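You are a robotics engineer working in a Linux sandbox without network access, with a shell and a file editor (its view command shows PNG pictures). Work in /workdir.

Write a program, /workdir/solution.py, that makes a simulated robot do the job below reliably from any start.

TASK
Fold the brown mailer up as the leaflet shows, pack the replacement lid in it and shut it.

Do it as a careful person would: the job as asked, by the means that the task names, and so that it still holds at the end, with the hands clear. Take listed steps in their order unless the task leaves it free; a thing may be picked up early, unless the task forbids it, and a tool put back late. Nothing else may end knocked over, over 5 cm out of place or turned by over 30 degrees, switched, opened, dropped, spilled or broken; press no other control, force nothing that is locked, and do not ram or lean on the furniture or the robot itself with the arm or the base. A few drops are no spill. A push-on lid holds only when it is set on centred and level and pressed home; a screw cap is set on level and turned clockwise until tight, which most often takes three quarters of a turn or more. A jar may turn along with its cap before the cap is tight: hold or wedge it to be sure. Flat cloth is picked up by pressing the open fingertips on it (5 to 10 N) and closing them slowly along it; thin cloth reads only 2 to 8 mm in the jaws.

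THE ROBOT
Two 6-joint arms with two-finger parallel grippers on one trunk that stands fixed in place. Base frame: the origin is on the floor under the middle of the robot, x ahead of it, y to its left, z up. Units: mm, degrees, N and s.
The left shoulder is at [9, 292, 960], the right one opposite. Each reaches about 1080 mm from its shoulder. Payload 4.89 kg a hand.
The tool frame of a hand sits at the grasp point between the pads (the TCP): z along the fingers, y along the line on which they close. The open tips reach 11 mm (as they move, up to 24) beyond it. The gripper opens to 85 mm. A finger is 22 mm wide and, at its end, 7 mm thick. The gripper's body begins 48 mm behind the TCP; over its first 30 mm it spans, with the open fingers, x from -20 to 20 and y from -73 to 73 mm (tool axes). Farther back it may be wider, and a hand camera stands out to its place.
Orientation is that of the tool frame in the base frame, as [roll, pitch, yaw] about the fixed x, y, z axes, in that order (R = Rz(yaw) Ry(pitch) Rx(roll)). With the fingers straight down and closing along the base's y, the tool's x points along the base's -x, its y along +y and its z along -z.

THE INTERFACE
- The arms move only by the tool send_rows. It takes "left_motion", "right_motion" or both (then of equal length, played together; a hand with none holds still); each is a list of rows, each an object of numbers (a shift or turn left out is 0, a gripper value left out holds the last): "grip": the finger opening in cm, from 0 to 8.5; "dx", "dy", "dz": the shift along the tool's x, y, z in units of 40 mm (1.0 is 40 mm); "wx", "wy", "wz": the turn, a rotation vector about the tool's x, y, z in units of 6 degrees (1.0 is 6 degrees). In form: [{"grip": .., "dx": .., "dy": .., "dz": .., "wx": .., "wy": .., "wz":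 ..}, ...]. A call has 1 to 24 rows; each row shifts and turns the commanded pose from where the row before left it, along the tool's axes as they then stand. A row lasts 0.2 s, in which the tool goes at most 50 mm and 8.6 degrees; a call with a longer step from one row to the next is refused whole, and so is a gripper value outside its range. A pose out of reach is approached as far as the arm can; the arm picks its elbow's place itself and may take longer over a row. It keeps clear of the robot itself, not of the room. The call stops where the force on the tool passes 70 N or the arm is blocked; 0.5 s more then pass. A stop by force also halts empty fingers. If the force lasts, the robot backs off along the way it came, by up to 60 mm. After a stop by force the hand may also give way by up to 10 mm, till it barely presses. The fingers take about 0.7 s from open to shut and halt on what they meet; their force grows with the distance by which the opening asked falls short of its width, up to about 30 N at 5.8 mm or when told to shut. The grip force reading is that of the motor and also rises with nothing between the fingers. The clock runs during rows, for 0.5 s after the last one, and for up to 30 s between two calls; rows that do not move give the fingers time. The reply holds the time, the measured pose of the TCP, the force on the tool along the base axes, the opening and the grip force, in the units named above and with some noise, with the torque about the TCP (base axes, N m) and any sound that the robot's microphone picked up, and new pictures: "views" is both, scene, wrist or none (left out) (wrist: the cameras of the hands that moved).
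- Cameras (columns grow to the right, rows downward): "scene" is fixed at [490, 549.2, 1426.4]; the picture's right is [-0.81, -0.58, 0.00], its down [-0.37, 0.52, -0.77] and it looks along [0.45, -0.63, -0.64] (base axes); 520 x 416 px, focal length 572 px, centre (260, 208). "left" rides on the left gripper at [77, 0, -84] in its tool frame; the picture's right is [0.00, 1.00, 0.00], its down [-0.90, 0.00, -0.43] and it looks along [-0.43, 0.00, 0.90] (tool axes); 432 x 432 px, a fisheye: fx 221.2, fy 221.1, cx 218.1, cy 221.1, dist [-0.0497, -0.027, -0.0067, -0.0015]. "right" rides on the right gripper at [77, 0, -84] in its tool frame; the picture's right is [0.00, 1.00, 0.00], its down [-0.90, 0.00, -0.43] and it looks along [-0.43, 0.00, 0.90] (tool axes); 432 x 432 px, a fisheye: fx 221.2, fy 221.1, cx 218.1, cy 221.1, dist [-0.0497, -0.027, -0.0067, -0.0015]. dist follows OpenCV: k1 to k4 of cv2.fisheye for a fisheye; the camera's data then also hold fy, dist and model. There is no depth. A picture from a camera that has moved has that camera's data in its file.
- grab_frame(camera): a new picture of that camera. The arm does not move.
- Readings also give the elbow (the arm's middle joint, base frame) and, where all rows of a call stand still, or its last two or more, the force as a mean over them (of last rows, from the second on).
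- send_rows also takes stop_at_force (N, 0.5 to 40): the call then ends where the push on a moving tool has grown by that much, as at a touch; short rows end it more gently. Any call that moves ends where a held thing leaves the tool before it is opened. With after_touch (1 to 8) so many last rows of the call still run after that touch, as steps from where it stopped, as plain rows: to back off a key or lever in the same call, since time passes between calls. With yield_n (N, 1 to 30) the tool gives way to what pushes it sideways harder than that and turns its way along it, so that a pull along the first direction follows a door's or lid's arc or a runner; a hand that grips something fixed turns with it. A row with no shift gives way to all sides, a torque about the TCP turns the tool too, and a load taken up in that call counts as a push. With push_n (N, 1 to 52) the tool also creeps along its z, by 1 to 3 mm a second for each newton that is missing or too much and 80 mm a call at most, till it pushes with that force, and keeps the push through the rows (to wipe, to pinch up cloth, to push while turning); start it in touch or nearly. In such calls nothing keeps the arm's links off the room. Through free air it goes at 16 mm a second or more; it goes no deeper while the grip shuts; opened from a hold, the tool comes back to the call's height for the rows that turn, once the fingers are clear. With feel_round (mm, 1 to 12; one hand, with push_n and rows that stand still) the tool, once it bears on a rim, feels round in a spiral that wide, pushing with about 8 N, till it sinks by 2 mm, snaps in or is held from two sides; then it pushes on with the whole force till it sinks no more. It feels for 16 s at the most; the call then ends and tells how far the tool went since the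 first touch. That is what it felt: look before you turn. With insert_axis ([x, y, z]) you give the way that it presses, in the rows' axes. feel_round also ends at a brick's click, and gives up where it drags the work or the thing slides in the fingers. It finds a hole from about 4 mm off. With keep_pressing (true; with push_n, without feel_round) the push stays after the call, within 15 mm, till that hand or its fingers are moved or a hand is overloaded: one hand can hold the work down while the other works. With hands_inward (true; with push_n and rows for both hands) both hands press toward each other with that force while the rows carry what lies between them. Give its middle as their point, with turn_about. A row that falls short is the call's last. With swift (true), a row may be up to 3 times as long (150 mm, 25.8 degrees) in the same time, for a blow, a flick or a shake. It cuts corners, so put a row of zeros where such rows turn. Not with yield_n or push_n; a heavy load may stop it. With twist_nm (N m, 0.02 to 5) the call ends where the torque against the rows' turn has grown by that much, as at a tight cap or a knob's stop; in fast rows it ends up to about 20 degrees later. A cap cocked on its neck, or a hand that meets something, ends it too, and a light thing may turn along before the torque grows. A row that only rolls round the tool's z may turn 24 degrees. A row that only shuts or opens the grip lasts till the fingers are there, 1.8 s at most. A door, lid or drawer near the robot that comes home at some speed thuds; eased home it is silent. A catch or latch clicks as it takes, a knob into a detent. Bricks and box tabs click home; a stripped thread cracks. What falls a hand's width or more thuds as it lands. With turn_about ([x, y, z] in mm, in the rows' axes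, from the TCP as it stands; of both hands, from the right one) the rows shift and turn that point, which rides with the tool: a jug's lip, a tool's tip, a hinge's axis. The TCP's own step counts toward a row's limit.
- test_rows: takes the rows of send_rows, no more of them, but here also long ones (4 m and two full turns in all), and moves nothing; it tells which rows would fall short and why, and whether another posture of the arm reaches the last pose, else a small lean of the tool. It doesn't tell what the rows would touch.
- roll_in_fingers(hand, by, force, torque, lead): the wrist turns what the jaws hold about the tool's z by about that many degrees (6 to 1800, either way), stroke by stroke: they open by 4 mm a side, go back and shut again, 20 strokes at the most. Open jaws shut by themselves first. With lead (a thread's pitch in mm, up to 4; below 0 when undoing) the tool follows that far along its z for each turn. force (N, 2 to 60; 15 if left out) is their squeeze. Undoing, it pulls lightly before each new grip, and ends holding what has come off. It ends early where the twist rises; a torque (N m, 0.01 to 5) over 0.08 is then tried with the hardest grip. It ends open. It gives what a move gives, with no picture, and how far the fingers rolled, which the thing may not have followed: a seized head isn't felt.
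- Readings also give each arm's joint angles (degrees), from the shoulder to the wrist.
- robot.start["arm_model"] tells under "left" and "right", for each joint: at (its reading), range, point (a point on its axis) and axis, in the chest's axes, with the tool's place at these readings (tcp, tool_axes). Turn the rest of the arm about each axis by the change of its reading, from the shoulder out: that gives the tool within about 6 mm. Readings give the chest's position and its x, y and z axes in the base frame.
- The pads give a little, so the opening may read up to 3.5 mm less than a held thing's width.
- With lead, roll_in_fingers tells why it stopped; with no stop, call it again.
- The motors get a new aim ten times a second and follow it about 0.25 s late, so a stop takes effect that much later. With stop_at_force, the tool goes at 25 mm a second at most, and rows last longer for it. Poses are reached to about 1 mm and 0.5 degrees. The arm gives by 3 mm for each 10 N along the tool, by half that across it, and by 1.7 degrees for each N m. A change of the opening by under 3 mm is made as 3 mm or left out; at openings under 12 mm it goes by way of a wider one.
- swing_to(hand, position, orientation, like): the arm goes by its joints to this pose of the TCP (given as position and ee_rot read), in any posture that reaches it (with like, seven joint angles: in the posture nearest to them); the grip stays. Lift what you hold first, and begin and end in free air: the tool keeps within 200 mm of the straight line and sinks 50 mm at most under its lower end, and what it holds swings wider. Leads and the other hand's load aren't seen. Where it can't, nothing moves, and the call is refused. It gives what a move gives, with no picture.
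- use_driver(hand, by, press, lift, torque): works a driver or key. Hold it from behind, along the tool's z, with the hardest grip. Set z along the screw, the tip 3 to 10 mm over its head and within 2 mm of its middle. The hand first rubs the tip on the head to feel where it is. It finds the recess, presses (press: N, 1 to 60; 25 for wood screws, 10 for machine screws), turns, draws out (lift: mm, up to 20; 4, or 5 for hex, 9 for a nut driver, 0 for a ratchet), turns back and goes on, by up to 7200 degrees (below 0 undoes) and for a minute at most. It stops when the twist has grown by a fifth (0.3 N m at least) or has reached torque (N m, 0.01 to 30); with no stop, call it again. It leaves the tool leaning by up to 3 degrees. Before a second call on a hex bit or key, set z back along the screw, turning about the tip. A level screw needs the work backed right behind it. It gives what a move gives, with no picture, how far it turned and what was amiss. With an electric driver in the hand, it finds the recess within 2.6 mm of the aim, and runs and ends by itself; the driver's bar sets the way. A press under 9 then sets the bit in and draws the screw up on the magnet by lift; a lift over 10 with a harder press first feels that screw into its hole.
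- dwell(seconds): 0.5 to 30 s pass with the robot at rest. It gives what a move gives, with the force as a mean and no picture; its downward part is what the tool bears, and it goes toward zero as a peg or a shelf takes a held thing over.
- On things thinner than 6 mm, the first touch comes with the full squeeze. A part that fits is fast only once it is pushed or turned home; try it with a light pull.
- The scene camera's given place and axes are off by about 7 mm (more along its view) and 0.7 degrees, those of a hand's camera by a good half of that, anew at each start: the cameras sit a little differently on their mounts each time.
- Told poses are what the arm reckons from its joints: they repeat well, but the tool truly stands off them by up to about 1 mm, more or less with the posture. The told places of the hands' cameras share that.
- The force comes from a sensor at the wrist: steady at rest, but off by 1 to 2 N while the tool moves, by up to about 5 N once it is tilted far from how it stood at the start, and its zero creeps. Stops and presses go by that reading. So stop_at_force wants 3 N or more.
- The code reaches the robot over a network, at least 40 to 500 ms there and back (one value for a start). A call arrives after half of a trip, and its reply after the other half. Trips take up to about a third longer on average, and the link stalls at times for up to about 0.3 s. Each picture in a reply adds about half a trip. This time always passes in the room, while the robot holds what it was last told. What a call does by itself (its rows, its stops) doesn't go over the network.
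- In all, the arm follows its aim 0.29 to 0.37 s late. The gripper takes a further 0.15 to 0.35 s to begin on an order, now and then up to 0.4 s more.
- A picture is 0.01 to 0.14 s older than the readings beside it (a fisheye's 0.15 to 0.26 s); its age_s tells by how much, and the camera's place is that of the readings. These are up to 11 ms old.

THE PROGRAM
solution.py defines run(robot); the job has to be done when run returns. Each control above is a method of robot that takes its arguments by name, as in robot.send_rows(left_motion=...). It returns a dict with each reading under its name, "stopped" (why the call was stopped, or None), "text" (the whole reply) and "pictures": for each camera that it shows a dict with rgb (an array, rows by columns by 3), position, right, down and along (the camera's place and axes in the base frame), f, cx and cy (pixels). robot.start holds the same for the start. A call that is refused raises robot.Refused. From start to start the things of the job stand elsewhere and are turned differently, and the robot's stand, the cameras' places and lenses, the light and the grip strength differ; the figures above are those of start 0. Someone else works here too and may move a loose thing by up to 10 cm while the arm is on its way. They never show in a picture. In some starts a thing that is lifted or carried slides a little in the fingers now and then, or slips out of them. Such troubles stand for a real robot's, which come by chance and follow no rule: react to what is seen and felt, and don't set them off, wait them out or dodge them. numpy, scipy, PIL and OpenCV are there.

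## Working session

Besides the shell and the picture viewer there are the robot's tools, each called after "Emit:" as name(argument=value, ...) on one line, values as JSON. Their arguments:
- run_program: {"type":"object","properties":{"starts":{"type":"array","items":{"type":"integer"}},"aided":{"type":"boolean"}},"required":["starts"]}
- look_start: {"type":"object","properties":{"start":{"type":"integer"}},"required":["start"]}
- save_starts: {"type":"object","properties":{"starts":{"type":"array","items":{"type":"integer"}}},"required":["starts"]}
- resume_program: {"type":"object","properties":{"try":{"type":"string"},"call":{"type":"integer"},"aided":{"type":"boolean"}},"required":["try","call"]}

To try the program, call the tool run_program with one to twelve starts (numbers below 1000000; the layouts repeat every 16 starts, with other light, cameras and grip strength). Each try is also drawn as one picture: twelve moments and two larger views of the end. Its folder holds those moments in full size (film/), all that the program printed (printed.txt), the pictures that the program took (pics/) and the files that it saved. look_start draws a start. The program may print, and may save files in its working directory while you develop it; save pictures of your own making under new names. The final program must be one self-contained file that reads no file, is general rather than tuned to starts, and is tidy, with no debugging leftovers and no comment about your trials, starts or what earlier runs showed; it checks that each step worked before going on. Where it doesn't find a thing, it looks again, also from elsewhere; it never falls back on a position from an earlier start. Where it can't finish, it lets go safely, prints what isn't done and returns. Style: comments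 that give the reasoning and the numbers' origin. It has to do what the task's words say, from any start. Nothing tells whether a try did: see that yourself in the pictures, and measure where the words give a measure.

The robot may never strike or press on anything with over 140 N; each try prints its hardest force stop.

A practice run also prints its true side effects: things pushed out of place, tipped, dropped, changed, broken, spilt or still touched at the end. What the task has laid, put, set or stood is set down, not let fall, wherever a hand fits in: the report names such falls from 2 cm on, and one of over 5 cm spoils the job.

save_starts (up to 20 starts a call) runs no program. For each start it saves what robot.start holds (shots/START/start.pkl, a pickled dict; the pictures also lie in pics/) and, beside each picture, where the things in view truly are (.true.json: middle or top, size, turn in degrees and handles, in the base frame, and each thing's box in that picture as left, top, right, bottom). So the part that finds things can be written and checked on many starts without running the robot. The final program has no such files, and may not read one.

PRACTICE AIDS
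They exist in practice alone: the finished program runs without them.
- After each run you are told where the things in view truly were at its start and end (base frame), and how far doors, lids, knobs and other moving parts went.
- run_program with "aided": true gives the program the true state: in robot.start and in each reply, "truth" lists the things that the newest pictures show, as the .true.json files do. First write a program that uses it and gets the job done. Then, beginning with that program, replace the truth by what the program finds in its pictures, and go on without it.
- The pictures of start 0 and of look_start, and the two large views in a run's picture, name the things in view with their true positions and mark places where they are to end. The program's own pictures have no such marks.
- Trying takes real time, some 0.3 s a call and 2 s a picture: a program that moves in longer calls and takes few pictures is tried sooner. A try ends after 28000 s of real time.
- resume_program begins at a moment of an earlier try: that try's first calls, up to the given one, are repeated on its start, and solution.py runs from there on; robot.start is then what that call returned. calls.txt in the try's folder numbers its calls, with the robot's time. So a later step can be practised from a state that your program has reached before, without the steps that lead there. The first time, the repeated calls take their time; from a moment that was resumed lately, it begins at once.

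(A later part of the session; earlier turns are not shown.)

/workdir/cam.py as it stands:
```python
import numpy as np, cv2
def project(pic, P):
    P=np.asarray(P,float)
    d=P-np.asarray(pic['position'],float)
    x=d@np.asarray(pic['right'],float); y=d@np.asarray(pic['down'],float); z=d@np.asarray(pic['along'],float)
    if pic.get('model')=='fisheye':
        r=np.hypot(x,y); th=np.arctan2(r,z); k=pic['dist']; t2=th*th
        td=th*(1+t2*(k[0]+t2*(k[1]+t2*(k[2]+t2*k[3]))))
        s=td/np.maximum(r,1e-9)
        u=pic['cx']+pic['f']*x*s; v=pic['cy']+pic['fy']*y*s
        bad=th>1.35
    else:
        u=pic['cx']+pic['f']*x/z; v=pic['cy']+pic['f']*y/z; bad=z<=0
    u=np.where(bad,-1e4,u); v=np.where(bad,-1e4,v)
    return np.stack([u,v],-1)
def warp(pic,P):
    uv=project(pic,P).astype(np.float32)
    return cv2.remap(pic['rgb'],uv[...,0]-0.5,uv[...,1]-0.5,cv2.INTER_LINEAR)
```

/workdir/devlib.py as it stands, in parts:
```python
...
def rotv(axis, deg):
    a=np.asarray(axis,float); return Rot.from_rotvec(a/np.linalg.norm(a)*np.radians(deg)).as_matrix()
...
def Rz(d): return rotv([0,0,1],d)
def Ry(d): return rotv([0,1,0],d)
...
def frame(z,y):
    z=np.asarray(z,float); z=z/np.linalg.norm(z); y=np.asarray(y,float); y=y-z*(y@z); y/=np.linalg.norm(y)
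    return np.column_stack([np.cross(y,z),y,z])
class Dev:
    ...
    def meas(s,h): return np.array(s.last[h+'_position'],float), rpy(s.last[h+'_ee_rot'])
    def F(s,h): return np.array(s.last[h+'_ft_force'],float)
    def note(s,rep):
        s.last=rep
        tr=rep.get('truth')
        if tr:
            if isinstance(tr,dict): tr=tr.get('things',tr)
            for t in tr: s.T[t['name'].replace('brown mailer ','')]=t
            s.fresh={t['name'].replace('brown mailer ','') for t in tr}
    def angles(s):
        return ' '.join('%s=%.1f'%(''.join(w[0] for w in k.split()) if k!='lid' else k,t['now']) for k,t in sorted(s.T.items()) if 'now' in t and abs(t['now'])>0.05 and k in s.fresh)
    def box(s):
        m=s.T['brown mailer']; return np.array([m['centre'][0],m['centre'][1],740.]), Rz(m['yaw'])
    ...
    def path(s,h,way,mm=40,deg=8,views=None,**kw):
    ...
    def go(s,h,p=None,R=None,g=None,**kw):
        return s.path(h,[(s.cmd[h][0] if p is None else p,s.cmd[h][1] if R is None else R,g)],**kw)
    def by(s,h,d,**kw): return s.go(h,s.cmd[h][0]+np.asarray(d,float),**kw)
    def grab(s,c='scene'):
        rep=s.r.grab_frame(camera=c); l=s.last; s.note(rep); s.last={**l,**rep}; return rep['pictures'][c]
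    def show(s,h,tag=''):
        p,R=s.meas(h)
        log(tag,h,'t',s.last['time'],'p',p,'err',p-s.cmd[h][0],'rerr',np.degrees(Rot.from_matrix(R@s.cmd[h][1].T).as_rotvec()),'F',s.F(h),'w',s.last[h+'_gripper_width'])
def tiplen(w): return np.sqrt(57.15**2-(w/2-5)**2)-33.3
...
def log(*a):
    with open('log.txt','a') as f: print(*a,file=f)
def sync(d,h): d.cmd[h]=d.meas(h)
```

Emit:
resume_program(try="013_start11", call=23, aided=true)

```text
start 11: the program ran to its end; ended at 190 s after 29 calls; force stops 0; side effects: none; picture: runs/014_start11/film.png
truly, at the start (base frame, mm): brown mailer middle [751.0, -46.0, 741.0], turned -63.0 degrees; replacement lid middle [854.0, -381.0, 756.0], turned 141.0 degrees; brown mailer inside top [754.0, -45.0, 743.0], turned -63.0 degrees; brown mailer left inner wall middle [666.0, 120.0, 741.0], turned to 0.0 degrees (shut 90.0, open 0.0); brown mailer left wall top middle [681.0, 92.0, 741.0], turned to 0.0 degrees (shut 90.0, open 0.0); brown mailer left front ear middle [624.0, 18.0, 741.0], turned to -0.0 degrees (shut 90.0, open 0.0); brown mailer left outer wall middle [695.0, 63.0, 741.0], turned to -0.0 degrees (shut 90.0, open 0.0); brown mailer right front ear middle [728.0, -187.0, 741.0], turned to -0.0 degrees (shut 90.0, open 0.0); brown mailer left back ear middle [774.0, 94.0, 741.0], turned to 0.0 degrees (shut 90.0, open 0.0); brown mailer front wall middle [675.0, -85.0, 741.0], turned to 0.0 degrees (shut 90.0, open 0.0); brown mailer right inner wall middle [835.0, -213.0, 741.0], turned to 0.0 degrees (shut 90.0, open 0.0); brown mailer right wall top middle [821.0, -184.0, 741.0], turned to 0.0 degrees (shut 90.0, open 0.0); brown mailer right outer wall middle [806.0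, -156.0, 741.0], turned to -0.0 degrees (shut 90.0, open 0.0); brown mailer left lid wing middle [856.0, 123.0, 741.0], turned to 0.0 degrees (shut 90.0, open 0.0)
truly, at the end (base frame, mm): brown mailer middle [761.0, -44.0, 742.0], turned -68.0 degrees; replacement lid middle [854.0, -381.0, 756.0], turned 141.0 degrees; brown mailer inside top [765.0, -42.0, 743.0], turned -68.0 degrees; brown mailer front wall middle [701.0, -68.0, 769.0], turned to 73.1 degrees (shut 90.0, open 0.0); brown mailer right front ear middle [737.0, -176.0, 766.0], turned to -18.6 degrees (shut 90.0, open 0.0); brown mailer right outer wall middle [807.0, -157.0, 742.0], turned to 0.7 degrees (shut 90.0, open 0.0); brown mailer right wall top middle [820.0, -187.0, 742.0], turned to -0.1 degrees (shut 90.0, open 0.0); brown mailer right back ear middle [882.0, -118.0, 742.0], turned to 0.1 degrees (shut 90.0, open 0.0); brown mailer back wall middle [840.0, -11.0, 742.0], turned to 0.1 degrees (shut 90.0, open 0.0); brown mailer right inner wall middle [832.0, -216.0, 743.0], turned to -0.0 degrees (shut 90.0, open 0.0); brown mailer left front ear middle [658.0, 38.0, 768.0], turned to -0.0 degrees (shut 90.0, open 0.0); brown mailer right lid wing middle [958.0, -74.0, 742.0], turned to -0.0 degrees (shut 90.0, open 0.0); brown mailer lid middle [918.0, 21.0, 742.0], turned to -0.1 degrees (shut 90.0, open 0.0); brown mailer left outer wall middle [714.0, 70.0, 742.0], turned to 0.4 degrees (shut 90.0, open 0.0); brown mailer left back ear middle [795.0, 95.0, 742.0], turned to 0.1 degrees (shut 90.0, open 0.0); brown mailer left wall top middle [702.0, 100.0, 742.0], turned to -0.1 degrees (shut 90.0, open 0.0)
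truly, parts that move: brown mailer left inner wall turns from 90 (shut) to 0 (open) degrees: 0 at the start, 0 to 0 on the way, -0 at the end; brown mailer left wall top turns from 90 (shut) to 0 (open) degrees: 0 at the start, -0.1 to 0 on the way, -0.1 at the end; brown mailer left front ear turns from 90 (shut) to 0 (open) degrees: -0 at the start, -0 to -0 on the way, -0 at the end; brown mailer left outer wall turns from 90 (shut) to 0 (open) degrees: -0 at the start, -0 to 0.6 on the way, 0.4 at the end; brown mailer right front ear turns from 90 (shut) to 0 (open) degrees: -0 at the start, -37.5 to -0 on the way, -18.6 at the end; brown mailer left back ear turns from 90 (shut) to 0 (open) degrees: 0 at the start, 0 to 0.1 on the way, 0.1 at the end; brown mailer front wall turns from 90 (shut) to 0 (open) degrees: 0 at the start, 0 to 124.1 on the way, 73.1 at the end; brown mailer right inner wall turns from 90 (shut) to 0 (open) degrees: 0 at the start, 0 to 0 on the way, -0 at the end
```

```bash
cd /workdir; ./lastlog 130
```

```text
/workdir/runs/014_start11/
   stopped: stopped in row 7 (right hand): the force on the tool changed by as muc
 right t 43.3 p [793.1 -98.7 764.3] err [ 0.2 -0.5 -0.9] rerr [0.8 0.3 0.1] F [-9.2  3.4 32. ] w 0.0
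at 70 pad [-40.5 -78.6  42.6] FL [-0.7 -5.6  1.9] 66.3 0.0 0 [0.4 0.9 0. ]
released pad [ -39.5 -119.5    4.5] FL [-0.1  0.3  0.1] 31.4 0.0 0 [0.4 0.9 0. ]
at 90 pad [-40.4 -59.3  47.5] FL [ 1.1 -4.   0.2] 86.1 0.0 0 [0.9 1.8 0. ]
released pad [ -40.8 -119.5   16. ] FL [-0.1  0.8 -0.1] 42.4 -0.0 0 [0.9 1.8 0. ]
at 90 pad [-39.7 -58.4  47.1] FL [ 0.7 -3.6  0.3] 86.9 -0.0 0 [0.9 1.8 0. ]
held pad [-39.8 -58.3  46.8] FL [ 0.7 -2.8  0.4] 86.6 -0.0 0 [0.9 1.8 0. ]
released pad [ -40.1 -120.1   25.1] FL [0.2 0.  0. ] 50.0 -0.0 0 [0.9 1.8 0. ]
at 90 pad [-39.6 -58.   45.4] FL [ 0.9 -3.1  0.5] 86.8 -0.0 0 [0.9 1.8 0. ]
released pad [ -39.8 -120.2   29. ] FL [-0.   0.1 -0.5] 50.0 -0.0 0 [0.9 1.8 0. ]
at 110 pad [-40.1 -43.8  45.2] FL [-1.5 -6.2  3. ] 103.9 -0.0 0 [0.9 1.8 0. ]
released pad [ -40.  -119.5   29.7] FL [0.3 0.1 0.2] 54.7 -0.0 0 [0.9 1.8 0. ]
at 130 pad [-39.3 -31.7  41.1] FL [-2.2 -8.8  9. ] 117.8 -0.0 0 [0.9 4.  0. ]
released pad [ -40.3 -120.1   32.2] FL [ 0.1  0.3 -0.1] 71.1 -0.0 0 [0.9 4.  0. ]
at 130 pad [-39.3 -31.4  40.9] FL [ 0.5 -9.7  7.8] 118.0 -0.0 0 [0.9 4.  0. ]
held pad [-39.3 -29.7  40.4] FL [-1.2 -6.   7. ] 118.5 0.0 0 [1.3 4.9 0. ]
released pad [ -39.3 -120.1   39.9] FL [0.4 0.4 0. ] 73.4 0.0 0 [1.3 4.9 0. ]
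at 145 pad [-39.4 -23.6  37.6] FL [ -2.1 -13.5  17.9] 124.1 0.0 0 [0.8 6.3 0. ]
released pad [ -40.2 -119.7   40.6] FL [0.5 0.2 0.2] 73.6 0.0 0 [0.8 6.3 0. ]
+30 pad [ -40.3 -119.6   40.6] FL [0.5 0.4 0.4] 73.5 -0.0 0 [0.8 6.3 0. ]
end pad [ -39.3 -118.6  190.5] FL [ 0.4  0.  -0.1] 73.1 -0.0 0 [1.7 5.8 0. ]
```

```bash
cd /workdir
cat > solution.py <<'EOF'
import sys, os
sys.path.insert(0,'/workdir')
from devlib import *
def run(robot):
    d=Dev(robot)
    c,B=d.box()
    W=lambda x,y,z:c+B@np.array([x,y,z],float)
    V=lambda *v:B@np.array(v,float)
    R0=B@frame([0,0,-1],[1,0,0])
    if R0[0,0]<0: R0=R0@Rz(180)
    for name,R,w,dz in (('shut',R0,0,0),('open60',R0,60,0),('open85',R0,85,0),('shut pitch',R0@Ry(25),0,4.6),('open pitch',R0@Ry(25),60,4.6),('open pitch8',R0@Ry(8),60,1.5)):
      for push in (2,5):
        d.go('left',W(0,50,25+dz)-R[:,2]*tiplen(w),R,w); sync(d,'left')
        d.by('left',[0,0,-15]); F0=d.F('left')
        d.by('left',[0,0,-12],mm=2,stop_at_force=3)
        d.by('left',[0,0,-push],views='wrist'); c0=d.box()[0]
        s=1 if push==2 else -1
        d.by('left',V(0,20*s,0),mm=4,views='wrist')
        log(name,push,'F',B.T@(d.F('left')-F0),'moved',B.T@(d.box()[0]-c0),d.last['left_gripper_width'])
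        d.by('left',[0,0,25]); sync(d,'left')
    d.by('left',[0,0,150],views='wrist'); d.grab('scene')
    c,B=d.box()
    Rr=frame(V(-1,0,-0.8),V(0,-1,0))
    if Rr[2,0]<0: Rr=Rr@Rz(180)
    tip=lambda R,p:p-23.5*R[:,2]
    d.go('left',W(-150,180,150),R0)
    d.go('right',tip(Rr,W(10,175,120)),Rr,0); sync(d,'right')
    d.go('right',tip(Rr,W(10,175,20)),Rr,0)
    d.by('right',[0,0,-20],mm=2,stop_at_force=4)
    d.note(robot.send_rows(right_motion=[{}]*5,push_n=30,keep_pressing=True,insert_axis=list(Rr.T@[0,0,-1.]))); d.show('right')
    Rl=B@Ry(-7)@frame([0,0,-1],[-1,0,0]); w=30; Y=182
    off=np.array([0,15,tiplen(w)])
    pad=lambda R,p:p-R@off
    d.go('left',pad(Rl,W(-137,Y,60)),Rl,w); sync(d,'left')
    d.go('left',pad(Rl,W(-137,Y,10)),Rl); sync(d,'left')
    F0=d.F('left')
    d.by('left',[0,0,-14],mm=2,stop_at_force=4)
    def rep(tag):
        p,R=d.meas('left')
        log(tag,'t',d.last['time'],'pad',B.T@(p+R@off-c),'FL',B.T@(d.F('left')-F0),d.angles(),B.T@(d.box()[0]-c))
    d.by('left',[0,0,-0.3])
    d.by('left',V(15,0,0),mm=1.5,stop_at_force=3); rep('edge')
    d.by('left',V(2.5,0,0)); rep('edge')
    p0=d.cmd['left'][0]+Rl@off; H=W(-81.8,0,0); ax=V(0,1,0)
    for a in (20,40,60):
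        d.path('left',[(pad(Rl,H+rotv(ax,b)@(p0-H)),Rl) for b in (a-15,a-10,a-5,a)],mm=2,views='wrist'); rep(a)
    d.by('left',V(0,0,30),views='wrist'); rep('released')
    if d.T['left lid wing']['now']<10: return
    d.go('left',pad(Rl,W(-140,Y,70)),Rl,0)
    Rl=B@frame([0,0,-1],[0,1,0]); 
    if (Rl[:,0]@V(1,0,0))>0: Rl=Rl@Rz(180)
    off=np.array([-11,0,23.5])
    d.go('left',pad(Rl,W(-140,Y,70)),Rl,0); sync(d,'left')
    for th,hold in ((90,0),(120,0),(120,30),(120,90),(140,0),(140,30),(160,0),(160,30),(172,0)):
        a0=d.T['left lid wing']['now']
        way=[(pad(Rl,W(-130,Y,max(4,43*np.sin(np.radians(a0))-14))),Rl)]
        for a in range(10*int(a0/10)+10,th+1,4):
            r=np.radians(a); rr=35
            if a<90: p=W(-81.8-45*np.cos(r)-1.5*np.sin(r),Y,45*np.sin(r)-10)
            else: p=W(-81.8-rr*np.cos(r)-1.5*np.sin(r),Y,1.5+rr*np.sin(r)-1.5*np.cos(r))
            way.append((pad(Rl,p),Rl))
        d.path('left',way,mm=10,views='wrist'); rep('at %d'%th)
        for i in range(hold//30): d.note(robot.dwell(seconds=30))
        d.path('left',way[::-1],mm=15,views='wrist'); rep('released after %d s'%hold); sync(d,'left')
    d.by('left',[0,0,150]); d.by('right',[0,0,150],views='both'); rep('end')
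EOF
```

```text
(no output)
```

Emit:
run_program(starts=[2], aided=true)

```text
start 2: the program ran to its end; ended at 133 s after 90 calls; force stops 0; side effects: post box lid is still touched; picture: runs/015_start2/film.png
truly, at the start (base frame, mm): brown mailer middle [704.0, 99.0, 741.0], turned -82.0 degrees; replacement lid middle [779.0, -208.0, 756.0], turned -92.0 degrees; brown mailer inside top [708.0, 100.0, 743.0], turned -82.0 degrees; brown mailer right inner wall middle [730.0, -86.0, 741.0], turned to 0.0 degrees (shut 90.0, open 0.0); brown mailer left inner wall middle [678.0, 284.0, 741.0], turned to 0.0 degrees (shut 90.0, open 0.0); brown mailer left wall top middle [682.0, 253.0, 741.0], turned to 0.0 degrees (shut 90.0, open 0.0); brown mailer right wall top middle [726.0, -54.0, 741.0], turned to 0.0 degrees (shut 90.0, open 0.0); brown mailer left front ear middle [604.0, 201.0, 741.0], turned to -0.0 degrees (shut 90.0, open 0.0); brown mailer left outer wall middle [687.0, 221.0, 741.0], turned to -0.0 degrees (shut 90.0, open 0.0); brown mailer right front ear middle [637.0, -26.0, 741.0], turned to -0.0 degrees (shut 90.0, open 0.0); brown mailer right outer wall middle [721.0, -22.0, 741.0], turned to -0.0 degrees (shut 90.0, open 0.0); brown mailer left back ear middle [771.0, 225.0, 741.0], turned to 0.0 degrees (shut 90.0, open 0.0); brown mailer right back ear middle [803.0, -3.0, 741.0], turned to 0.0 degrees (shut 90.0, open 0.0); brown mailer front wall middle [619.0, 87.0, 741.0], turned to 0.0 degrees (shut 90.0, open 0.0); brown mailer left lid wing middle [858.0, 225.0, 741.0], turned to 0.0 degrees (shut 90.0, open 0.0); brown mailer back wall middle [789.0, 111.0, 741.0], turned to -0.0 degrees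 (shut 90.0, open 0.0)
truly, at the end (base frame, mm): brown mailer middle [687.0, 93.0, 742.0], turned -81.0 degrees; replacement lid middle [779.0, -208.0, 756.0], turned -92.0 degrees; brown mailer inside top [691.0, 93.0, 743.0], turned -81.0 degrees; brown mailer lid middle [854.0, 119.0, 741.0], turned to 0.0 degrees (shut 90.0, open 0.0); brown mailer right lid wing middle [871.0, 17.0, 742.0], turned to 0.2 degrees (shut 90.0, open 0.0); brown mailer tuck flap middle [934.0, 131.0, 741.0], turned to 0.1 degrees (shut 90.0, open 0.0); brown mailer back wall middle [772.0, 106.0, 741.0], turned to -0.0 degrees (shut 90.0, open 0.0); brown mailer right back ear middle [788.0, -8.0, 742.0], turned to 0.1 degrees (shut 90.0, open 0.0); brown mailer left lid wing middle [840.0, 221.0, 742.0], turned to 0.3 degrees (shut 90.0, open 0.0); brown mailer left back ear middle [753.0, 219.0, 742.0], turned to 0.1 degrees (shut 90.0, open 0.0); brown mailer right outer wall middle [706.0, -28.0, 742.0], turned to 0.1 degrees (shut 90.0, open 0.0); brown mailer right wall top middle [710.0, -60.0, 742.0], turned to 0.0 degrees (shut 90.0, open 0.0); brown mailer left outer wall middle [668.0, 214.0, 742.0], turned to 0.3 degrees (shut 90.0, open 0.0); brown mailer right inner wall middle [715.0, -92.0, 742.0], turned to -0.0 degrees (shut 90.0, open 0.0); brown mailer left inner wall middle [659.0, 277.0, 742.0], turned to -0.0 degrees (shut 90.0, open 0.0); brown mailer left wall top middle [663.0, 246.0, 742.0], turned to -0.0 degrees (shut 90.0, open 0.0)
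truly, parts that move: brown mailer right inner wall turns from 90 (shut) to 0 (open) degrees: 0 at the start, 0 to 0 on the way, -0 at the end; brown mailer left inner wall turns from 90 (shut) to 0 (open) degrees: 0 at the start, 0 to 0 on the way, -0 at the end; brown mailer left wall top turns from 90 (shut) to 0 (open) degrees: 0 at the start, 0 to 0 on the way, -0 at the end; brown mailer right wall top turns from 90 (shut) to 0 (open) degrees: 0 at the start, 0 to 0 on the way, 0 at the end; brown mailer left front ear turns from 90 (shut) to 0 (open) degrees: -0 at the start, -0 to -0 on the way, 0 at the end; brown mailer left outer wall turns from 90 (shut) to 0 (open) degrees: -0 at the start, -0 to 0.3 on the way, 0.3 at the end; brown mailer right front ear turns from 90 (shut) to 0 (open) degrees: -0 at the start, -0 to -0 on the way, 0 at the end; brown mailer right outer wall turns from 90 (shut) to 0 (open) degrees: -0 at the start, -0 to 0.1 on the way, 0.1 at the end
```

```bash
cd /workdir; ./lastlog 130 | grep -v "changed by as"
```

```text
/workdir/runs/015_start2/
shut 2 F [-0.1 -3.   4.9] moved [0.1 8.1 0. ] 0.0
shut 5 F [-0.5  3.1  8.6] moved [-0.1 -8.1  0. ] 0.0
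open60 2 F [ 0.5 -3.7  4.6] moved [0.1 8.1 0. ] 60.8
open60 5 F [0.2 4.7 9.1] moved [ -0.2 -16.1   0. ] 61.5
open85 2 F [ 0.7 -3.1  5.3] moved [-0.  14.1  0. ] 85.2
open85 5 F [-0.4  3.1  8.2] moved [  0.5 -18.2   0. ] 86.0
shut pitch 2 F [ 0.7 -2.   5.1] moved [ 0.5 11.   0. ] 0.0
shut pitch 5 F [0.3 3.7 7.8] moved [  0.6 -10.2   0. ] 0.0
open pitch 2 F [-0.  -1.6  3.4] moved [-0.2 13.2  0. ] 60.0
open pitch 5 F [-0.5  4.2  9.5] moved [  0.6 -17.3   0. ] 60.5
open pitch8 2 F [ 0.9 -2.5  4.2] moved [-0.2 13.2  0. ] 60.0
open pitch8 5 F [-0.3  3.5  8.6] moved [  0.7 -16.3   0. ] 60.5
 right t 111.0 p [865.6  91.2 765.2] err [ 0.1 -0.9 -1. ] rerr [ 1.5 -0.2  0.3] F [-10.7  -1.7  29.4] w 0.0
edge t 120.3 pad [-118.   177.5  110.7] FL [0.9 0.1 0. ] lbe=0.1 llw=0.3 low=0.3 rbe=0.1 rlw=0.2 row=0.1 tf=0.1 [0. 0. 0.]
edge t 121.3 pad [-115.7  177.3  110.8] FL [ 0.7 -0.4 -0.1] lbe=0.1 llw=0.3 low=0.3 rbe=0.1 rlw=0.2 row=0.1 tf=0.1 [0. 0. 0.]
20 t 125.4 pad [-131.7  179.1  114.8] FL [0.8 0.4 0.5] lbe=0.1 llw=0.3 low=0.3 rbe=0.1 rlw=0.2 row=0.1 tf=0.1 [0. 0. 0.]
40 t 128.6 pad [-149.   180.9  114.1] FL [ 0.4  0.6 -0.6] lbe=0.1 llw=0.3 low=0.3 rbe=0.1 rlw=0.2 row=0.1 tf=0.1 [0. 0. 0.]
60 t 131.9 pad [-166.7  183.3  105. ] FL [ 0.8  0.4 -0.4] lbe=0.1 llw=0.3 low=0.3 rbe=0.1 rlw=0.2 row=0.1 tf=0.1 [0. 0. 0.]
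released t 132.9 pad [-169.1  182.8  135.3] FL [ 0.8  0.4 -0.1] lbe=0.1 llw=0.3 low=0.3 rbe=0.1 rlw=0.2 row=0.1 tf=0.1 [0. 0. 0.]
```

```bash
cd /workdir && ls && cat devlib.py && cat cam.py && cat solution.py
```

```text
__pycache__
cam.py
devlib.py
lastlog
my
pics
runs
shots
solution.py
start0
import numpy as np, pickle, time
from scipy.spatial.transform import Rotation as Rot
np.set_printoptions(precision=1, suppress=True, linewidth=200)
def rotv(axis, deg):
    a=np.asarray(axis,float); return Rot.from_rotvec(a/np.linalg.norm(a)*np.radians(deg)).as_matrix()
def rpy(e): return Rot.from_euler('xyz',e,degrees=True).as_matrix()
def Rz(d): return rotv([0,0,1],d)
def Ry(d): return rotv([0,1,0],d)
def Rx(d): return rotv([1,0,0],d)
def frame(z,y):
    z=np.asarray(z,float); z=z/np.linalg.norm(z); y=np.asarray(y,float); y=y-z*(y@z); y/=np.linalg.norm(y)
    return np.column_stack([np.cross(y,z),y,z])
class Dev:
    def __init__(s,robot):
        s.r=robot; s.last=robot.start; s.T={}
        s.cmd={h:s.meas(h) for h in ('left','right')}
        s.note(robot.start); s.n=0
    def meas(s,h): return np.array(s.last[h+'_position'],float), rpy(s.last[h+'_ee_rot'])
    def F(s,h): return np.array(s.last[h+'_ft_force'],float)
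    def note(s,rep):
        s.last=rep
        tr=rep.get('truth')
        if tr:
            if isinstance(tr,dict): tr=tr.get('things',tr)
            for t in tr: s.T[t['name'].replace('brown mailer ','')]=t
            s.fresh={t['name'].replace('brown mailer ','') for t in tr}
    def angles(s):
        return ' '.join('%s=%.1f'%(''.join(w[0] for w in k.split()) if k!='lid' else k,t['now']) for k,t in sorted(s.T.items()) if 'now' in t and abs(t['now'])>0.05 and k in s.fresh)
    def box(s):
        m=s.T['brown mailer']; return np.array([m['centre'][0],m['centre'][1],740.]), Rz(m['yaw'])
    def rows(s,h,way,mm,deg):
        p,R=s.cmd[h]; out=[]; poses=[]
        for w in way:
            q,Q=np.asarray(w[0],float),w[1]; g=w[2] if len(w)>2 else None
            rv=Rot.from_matrix(R.T@Q).as_rotvec()
            n=max(1,int(np.ceil(max(np.linalg.norm(q-p)/mm,np.degrees(np.linalg.norm(rv))/deg)-1e-9)))
            p0=p; 
            for i in range(n):
                pn=p0+(q-p0)*(i+1)/n; d=R.T@(pn-p)/40; wv=np.degrees(rv)/n/6
                row=dict(dx=d[0],dy=d[1],dz=d[2],wx=wv[0],wy=wv[1],wz=wv[2])
                if g is not None: row['grip']=g/10
                out.append({k:float(v) for k,v in row.items()}); p=pn; R=R@Rot.from_rotvec(rv/n).as_matrix(); poses.append((p,R))
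        return out,poses
    def path(s,h,way,mm=40,deg=8,views=None,**kw):
        rows,poses=s.rows(h,way,mm,deg)
        for i in range(0,len(rows),24):
            a={h+'_motion':rows[i:i+24]}
            if views and i+24>=len(rows): a['views']=views
            s.note(s.r.send_rows(**a,**kw)); s.n+=1
            s.cmd[h]=poses[min(i+24,len(rows))-1]
            if s.last['stopped']:
                log('   stopped:',s.last['stopped'][:70]); s.cmd[h]=s.meas(h); break
        return s.last
    def go(s,h,p=None,R=None,g=None,**kw):
        return s.path(h,[(s.cmd[h][0] if p is None else p,s.cmd[h][1] if R is None else R,g)],**kw)
    def by(s,h,d,**kw): return s.go(h,s.cmd[h][0]+np.asarray(d,float),**kw)
    def grab(s,c='scene'):
        rep=s.r.grab_frame(camera=c); l=s.last; s.note(rep); s.last={**l,**rep}; return rep['pictures'][c]
    def show(s,h,tag=''):
        p,R=s.meas(h)
        log(tag,h,'t',s.last['time'],'p',p,'err',p-s.cmd[h][0],'rerr',np.degrees(Rot.from_matrix(R@s.cmd[h][1].T).as_rotvec()),'F',s.F(h),'w',s.last[h+'_gripper_width'])
def tiplen(w): return np.sqrt(57.15**2-(w/2-5)**2)-33.3
LOG=[]
def log(*a):
    with open('log.txt','a') as f: print(*a,file=f)
def sync(d,h): d.cmd[h]=d.meas(h)
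import numpy as np, cv2
def project(pic, P):
    P=np.asarray(P,float)
    d=P-np.asarray(pic['position'],float)
    x=d@np.asarray(pic['right'],float); y=d@np.asarray(pic['down'],float); z=d@np.asarray(pic['along'],float)
    if pic.get('model')=='fisheye':
        r=np.hypot(x,y); th=np.arctan2(r,z); k=pic['dist']; t2=th*th
        td=th*(1+t2*(k[0]+t2*(k[1]+t2*(k[2]+t2*k[3]))))
        s=td/np.maximum(r,1e-9)
        u=pic['cx']+pic['f']*x*s; v=pic['cy']+pic['fy']*y*s
        bad=th>1.35
    else:
        u=pic['cx']+pic['f']*x/z; v=pic['cy']+pic['f']*y/z; bad=z<=0
    u=np.where(bad,-1e4,u); v=np.where(bad,-1e4,v)
    return np.stack([u,v],-1)
def warp(pic,P):
    uv=project(pic,P).astype(np.float32)
    return cv2.remap(pic['rgb'],uv[...,0]-0.5,uv[...,1]-0.5,cv2.INTER_LINEAR)
import sys, os
sys.path.insert(0,'/workdir')
from devlib import *
def run(robot):
    d=Dev(robot)
    c,B=d.box()
    W=lambda x,y,z:c+B@np.array([x,y,z],float)
    V=lambda *v:B@np.array(v,float)
    R0=B@frame([0,0,-1],[1,0,0])
    if R0[0,0]<0: R0=R0@Rz(180)
    for name,R,w,dz in (('shut',R0,0,0),('open60',R0,60,0),('open85',R0,85,0),('shut pitch',R0@Ry(25),0,4.6),('open pitch',R0@Ry(25),60,4.6),('open pitch8',R0@Ry(8),60,1.5)):
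      for push in (2,5):
        d.go('left',W(0,50,25+dz)-R[:,2]*tiplen(w),R,w); sync(d,'left')
        d.by('left',[0,0,-15]); F0=d.F('left')
        d.by('left',[0,0,-12],mm=2,stop_at_force=3)
        d.by('left',[0,0,-push],views='wrist'); c0=d.box()[0]
        s=1 if push==2 else -1
        d.by('left',V(0,20*s,0),mm=4,views='wrist')
        log(name,push,'F',B.T@(d.F('left')-F0),'moved',B.T@(d.box()[0]-c0),d.last['left_gripper_width'])
        d.by('left',[0,0,25]); sync(d,'left')
    d.by('left',[0,0,150],views='wrist'); d.grab('scene')
    c,B=d.box()
    Rr=frame(V(-1,0,-0.8),V(0,-1,0))
    if Rr[2,0]<0: Rr=Rr@Rz(180)
    tip=lambda R,p:p-23.5*R[:,2]
    d.go('left',W(-150,180,150),R0)
    d.go('right',tip(Rr,W(10,175,120)),Rr,0); sync(d,'right')
    d.go('right',tip(Rr,W(10,175,20)),Rr,0)
    d.by('right',[0,0,-20],mm=2,stop_at_force=4)
    d.note(robot.send_rows(right_motion=[{}]*5,push_n=30,keep_pressing=True,insert_axis=list(Rr.T@[0,0,-1.]))); d.show('right')
    Rl=B@Ry(-7)@frame([0,0,-1],[-1,0,0]); w=30; Y=182
    off=np.array([0,15,tiplen(w)])
    pad=lambda R,p:p-R@off
    d.go('left',pad(Rl,W(-137,Y,60)),Rl,w); sync(d,'left')
    d.go('left',pad(Rl,W(-137,Y,10)),Rl); sync(d,'left')
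    F0=d.F('left')
    d.by('left',[0,0,-14],mm=2,stop_at_force=4)
    def rep(tag):
        p,R=d.meas('left')
        log(tag,'t',d.last['time'],'pad',B.T@(p+R@off-c),'FL',B.T@(d.F('left')-F0),d.angles(),B.T@(d.box()[0]-c))
    d.by('left',[0,0,-0.3])
    d.by('left',V(15,0,0),mm=1.5,stop_at_force=3); rep('edge')
    d.by('left',V(2.5,0,0)); rep('edge')
    p0=d.cmd['left'][0]+Rl@off; H=W(-81.8,0,0); ax=V(0,1,0)
    for a in (20,40,60):
        d.path('left',[(pad(Rl,H+rotv(ax,b)@(p0-H)),Rl) for b in (a-15,a-10,a-5,a)],mm=2,views='wrist'); rep(a)
    d.by('left',V(0,0,30),views='wrist'); rep('released')
    if d.T['left lid wing']['now']<10: return
    d.go('left',pad(Rl,W(-140,Y,70)),Rl,0)
    Rl=B@frame([0,0,-1],[0,1,0]); 
    if (Rl[:,0]@V(1,0,0))>0: Rl=Rl@Rz(180)
    off=np.array([-11,0,23.5])
    d.go('left',pad(Rl,W(-140,Y,70)),Rl,0); sync(d,'left')
    for th,hold in ((90,0),(120,0),(120,30),(120,90),(140,0),(140,30),(160,0),(160,30),(172,0)):
        a0=d.T['left lid wing']['now']
        way=[(pad(Rl,W(-130,Y,max(4,43*np.sin(np.radians(a0))-14))),Rl)]
        for a in range(10*int(a0/10)+10,th+1,4):
            r=np.radians(a); rr=35
            if a<90: p=W(-81.8-45*np.cos(r)-1.5*np.sin(r),Y,45*np.sin(r)-10)
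            else: p=W(-81.8-rr*np.cos(r)-1.5*np.sin(r),Y,1.5+rr*np.sin(r)-1.5*np.cos(r))
            way.append((pad(Rl,p),Rl))
        d.path('left',way,mm=10,views='wrist'); rep('at %d'%th)
        for i in range(hold//30): d.note(robot.dwell(seconds=30))
        d.path('left',way[::-1],mm=15,views='wrist'); rep('released after %d s'%hold); sync(d,'left')
    d.by('left',[0,0,150]); d.by('right',[0,0,150],views='both'); rep('end')
```

```bash
cd /workdir && ls runs shots/0 my | head -100; cat runs/015_start2/log.txt | cut -c1-220 | tail -40
```

```text
my:
g.png
leaf.png
lefts.png
scenes0.png
scenes1.png
top.png

runs:
002_start2
003_start2
004_start2
005_start2
006_start11
007_start11
008_start11
009_start0
010_start11
011_start11
012_start11
013_start11
014_start11
015_start2

shots/0:
pics
start.pkl
   stopped: stopped in row 6 (left hand): the force on the tool changed by as much
shut 2 F [-0.1 -3.   4.9] moved [0.1 8.1 0. ] 0.0
   stopped: stopped in row 6 (left hand): the force on the tool changed by as much
shut 5 F [-0.5  3.1  8.6] moved [-0.1 -8.1  0. ] 0.0
   stopped: stopped in row 6 (left hand): the force on the tool changed by as much
open60 2 F [ 0.5 -3.7  4.6] moved [0.1 8.1 0. ] 60.8
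   stopped: stopped in row 6 (left hand): the force on the tool changed by as much
open60 5 F [0.2 4.7 9.1] moved [ -0.2 -16.1   0. ] 61.5
   stopped: stopped in row 6 (left hand): the force on the tool changed by as much
open85 2 F [ 0.7 -3.1  5.3] moved [-0.  14.1  0. ] 85.2
   stopped: stopped in row 6 (left hand): the force on the tool changed by as much
open85 5 F [-0.4  3.1  8.2] moved [  0.5 -18.2   0. ] 86.0
   stopped: stopped in row 6 (left hand): the force on the tool changed by as much
shut pitch 2 F [ 0.7 -2.   5.1] moved [ 0.5 11.   0. ] 0.0
   stopped: stopped in row 6 (left hand): the force on the tool changed by as much
shut pitch 5 F [0.3 3.7 7.8] moved [  0.6 -10.2   0. ] 0.0
   stopped: stopped in row 6 (left hand): the force on the tool changed by as much
open pitch 2 F [-0.  -1.6  3.4] moved [-0.2 13.2  0. ] 60.0
   stopped: stopped in row 6 (left hand): the force on the tool changed by as much
open pitch 5 F [-0.5  4.2  9.5] moved [  0.6 -17.3   0. ] 60.5
   stopped: stopped in row 6 (left hand): the force on the tool changed by as much
open pitch8 2 F [ 0.9 -2.5  4.2] moved [-0.2 13.2  0. ] 60.0
   stopped: stopped in row 6 (left hand): the force on the tool changed by as much
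open pitch8 5 F [-0.3  3.5  8.6] moved [  0.7 -16.3   0. ] 60.5
   stopped: stopped in row 7 (right hand): the force on the tool changed by as muc
 right t 111.0 p [865.6  91.2 765.2] err [ 0.1 -0.9 -1. ] rerr [ 1.5 -0.2  0.3] F [-10.7  -1.7  29.4] w 0.0
edge t 120.3 pad [-118.   177.5  110.7] FL [0.9 0.1 0. ] lbe=0.1 llw=0.3 low=0.3 rbe=0.1 rlw=0.2 row=0.1 tf=0.1 [0. 0. 0.]
edge t 121.3 pad [-115.7  177.3  110.8] FL [ 0.7 -0.4 -0.1] lbe=0.1 llw=0.3 low=0.3 rbe=0.1 rlw=0.2 row=0.1 tf=0.1 [0. 0. 0.]
20 t 125.4 pad [-131.7  179.1  114.8] FL [0.8 0.4 0.5] lbe=0.1 llw=0.3 low=0.3 rbe=0.1 rlw=0.2 row=0.1 tf=0.1 [0. 0. 0.]
40 t 128.6 pad [-149.   180.9  114.1] FL [ 0.4  0.6 -0.6] lbe=0.1 llw=0.3 low=0.3 rbe=0.1 rlw=0.2 row=0.1 tf=0.1 [0. 0. 0.]
60 t 131.9 pad [-166.7  183.3  105. ] FL [ 0.8  0.4 -0.4] lbe=0.1 llw=0.3 low=0.3 rbe=0.1 rlw=0.2 row=0.1 tf=0.1 [0. 0. 0.]
released t 132.9 pad [-169.1  182.8  135.3] FL [ 0.8  0.4 -0.1] lbe=0.1 llw=0.3 low=0.3 rbe=0.1 rlw=0.2 row=0.1 tf=0.1 [0. 0. 0.]
```

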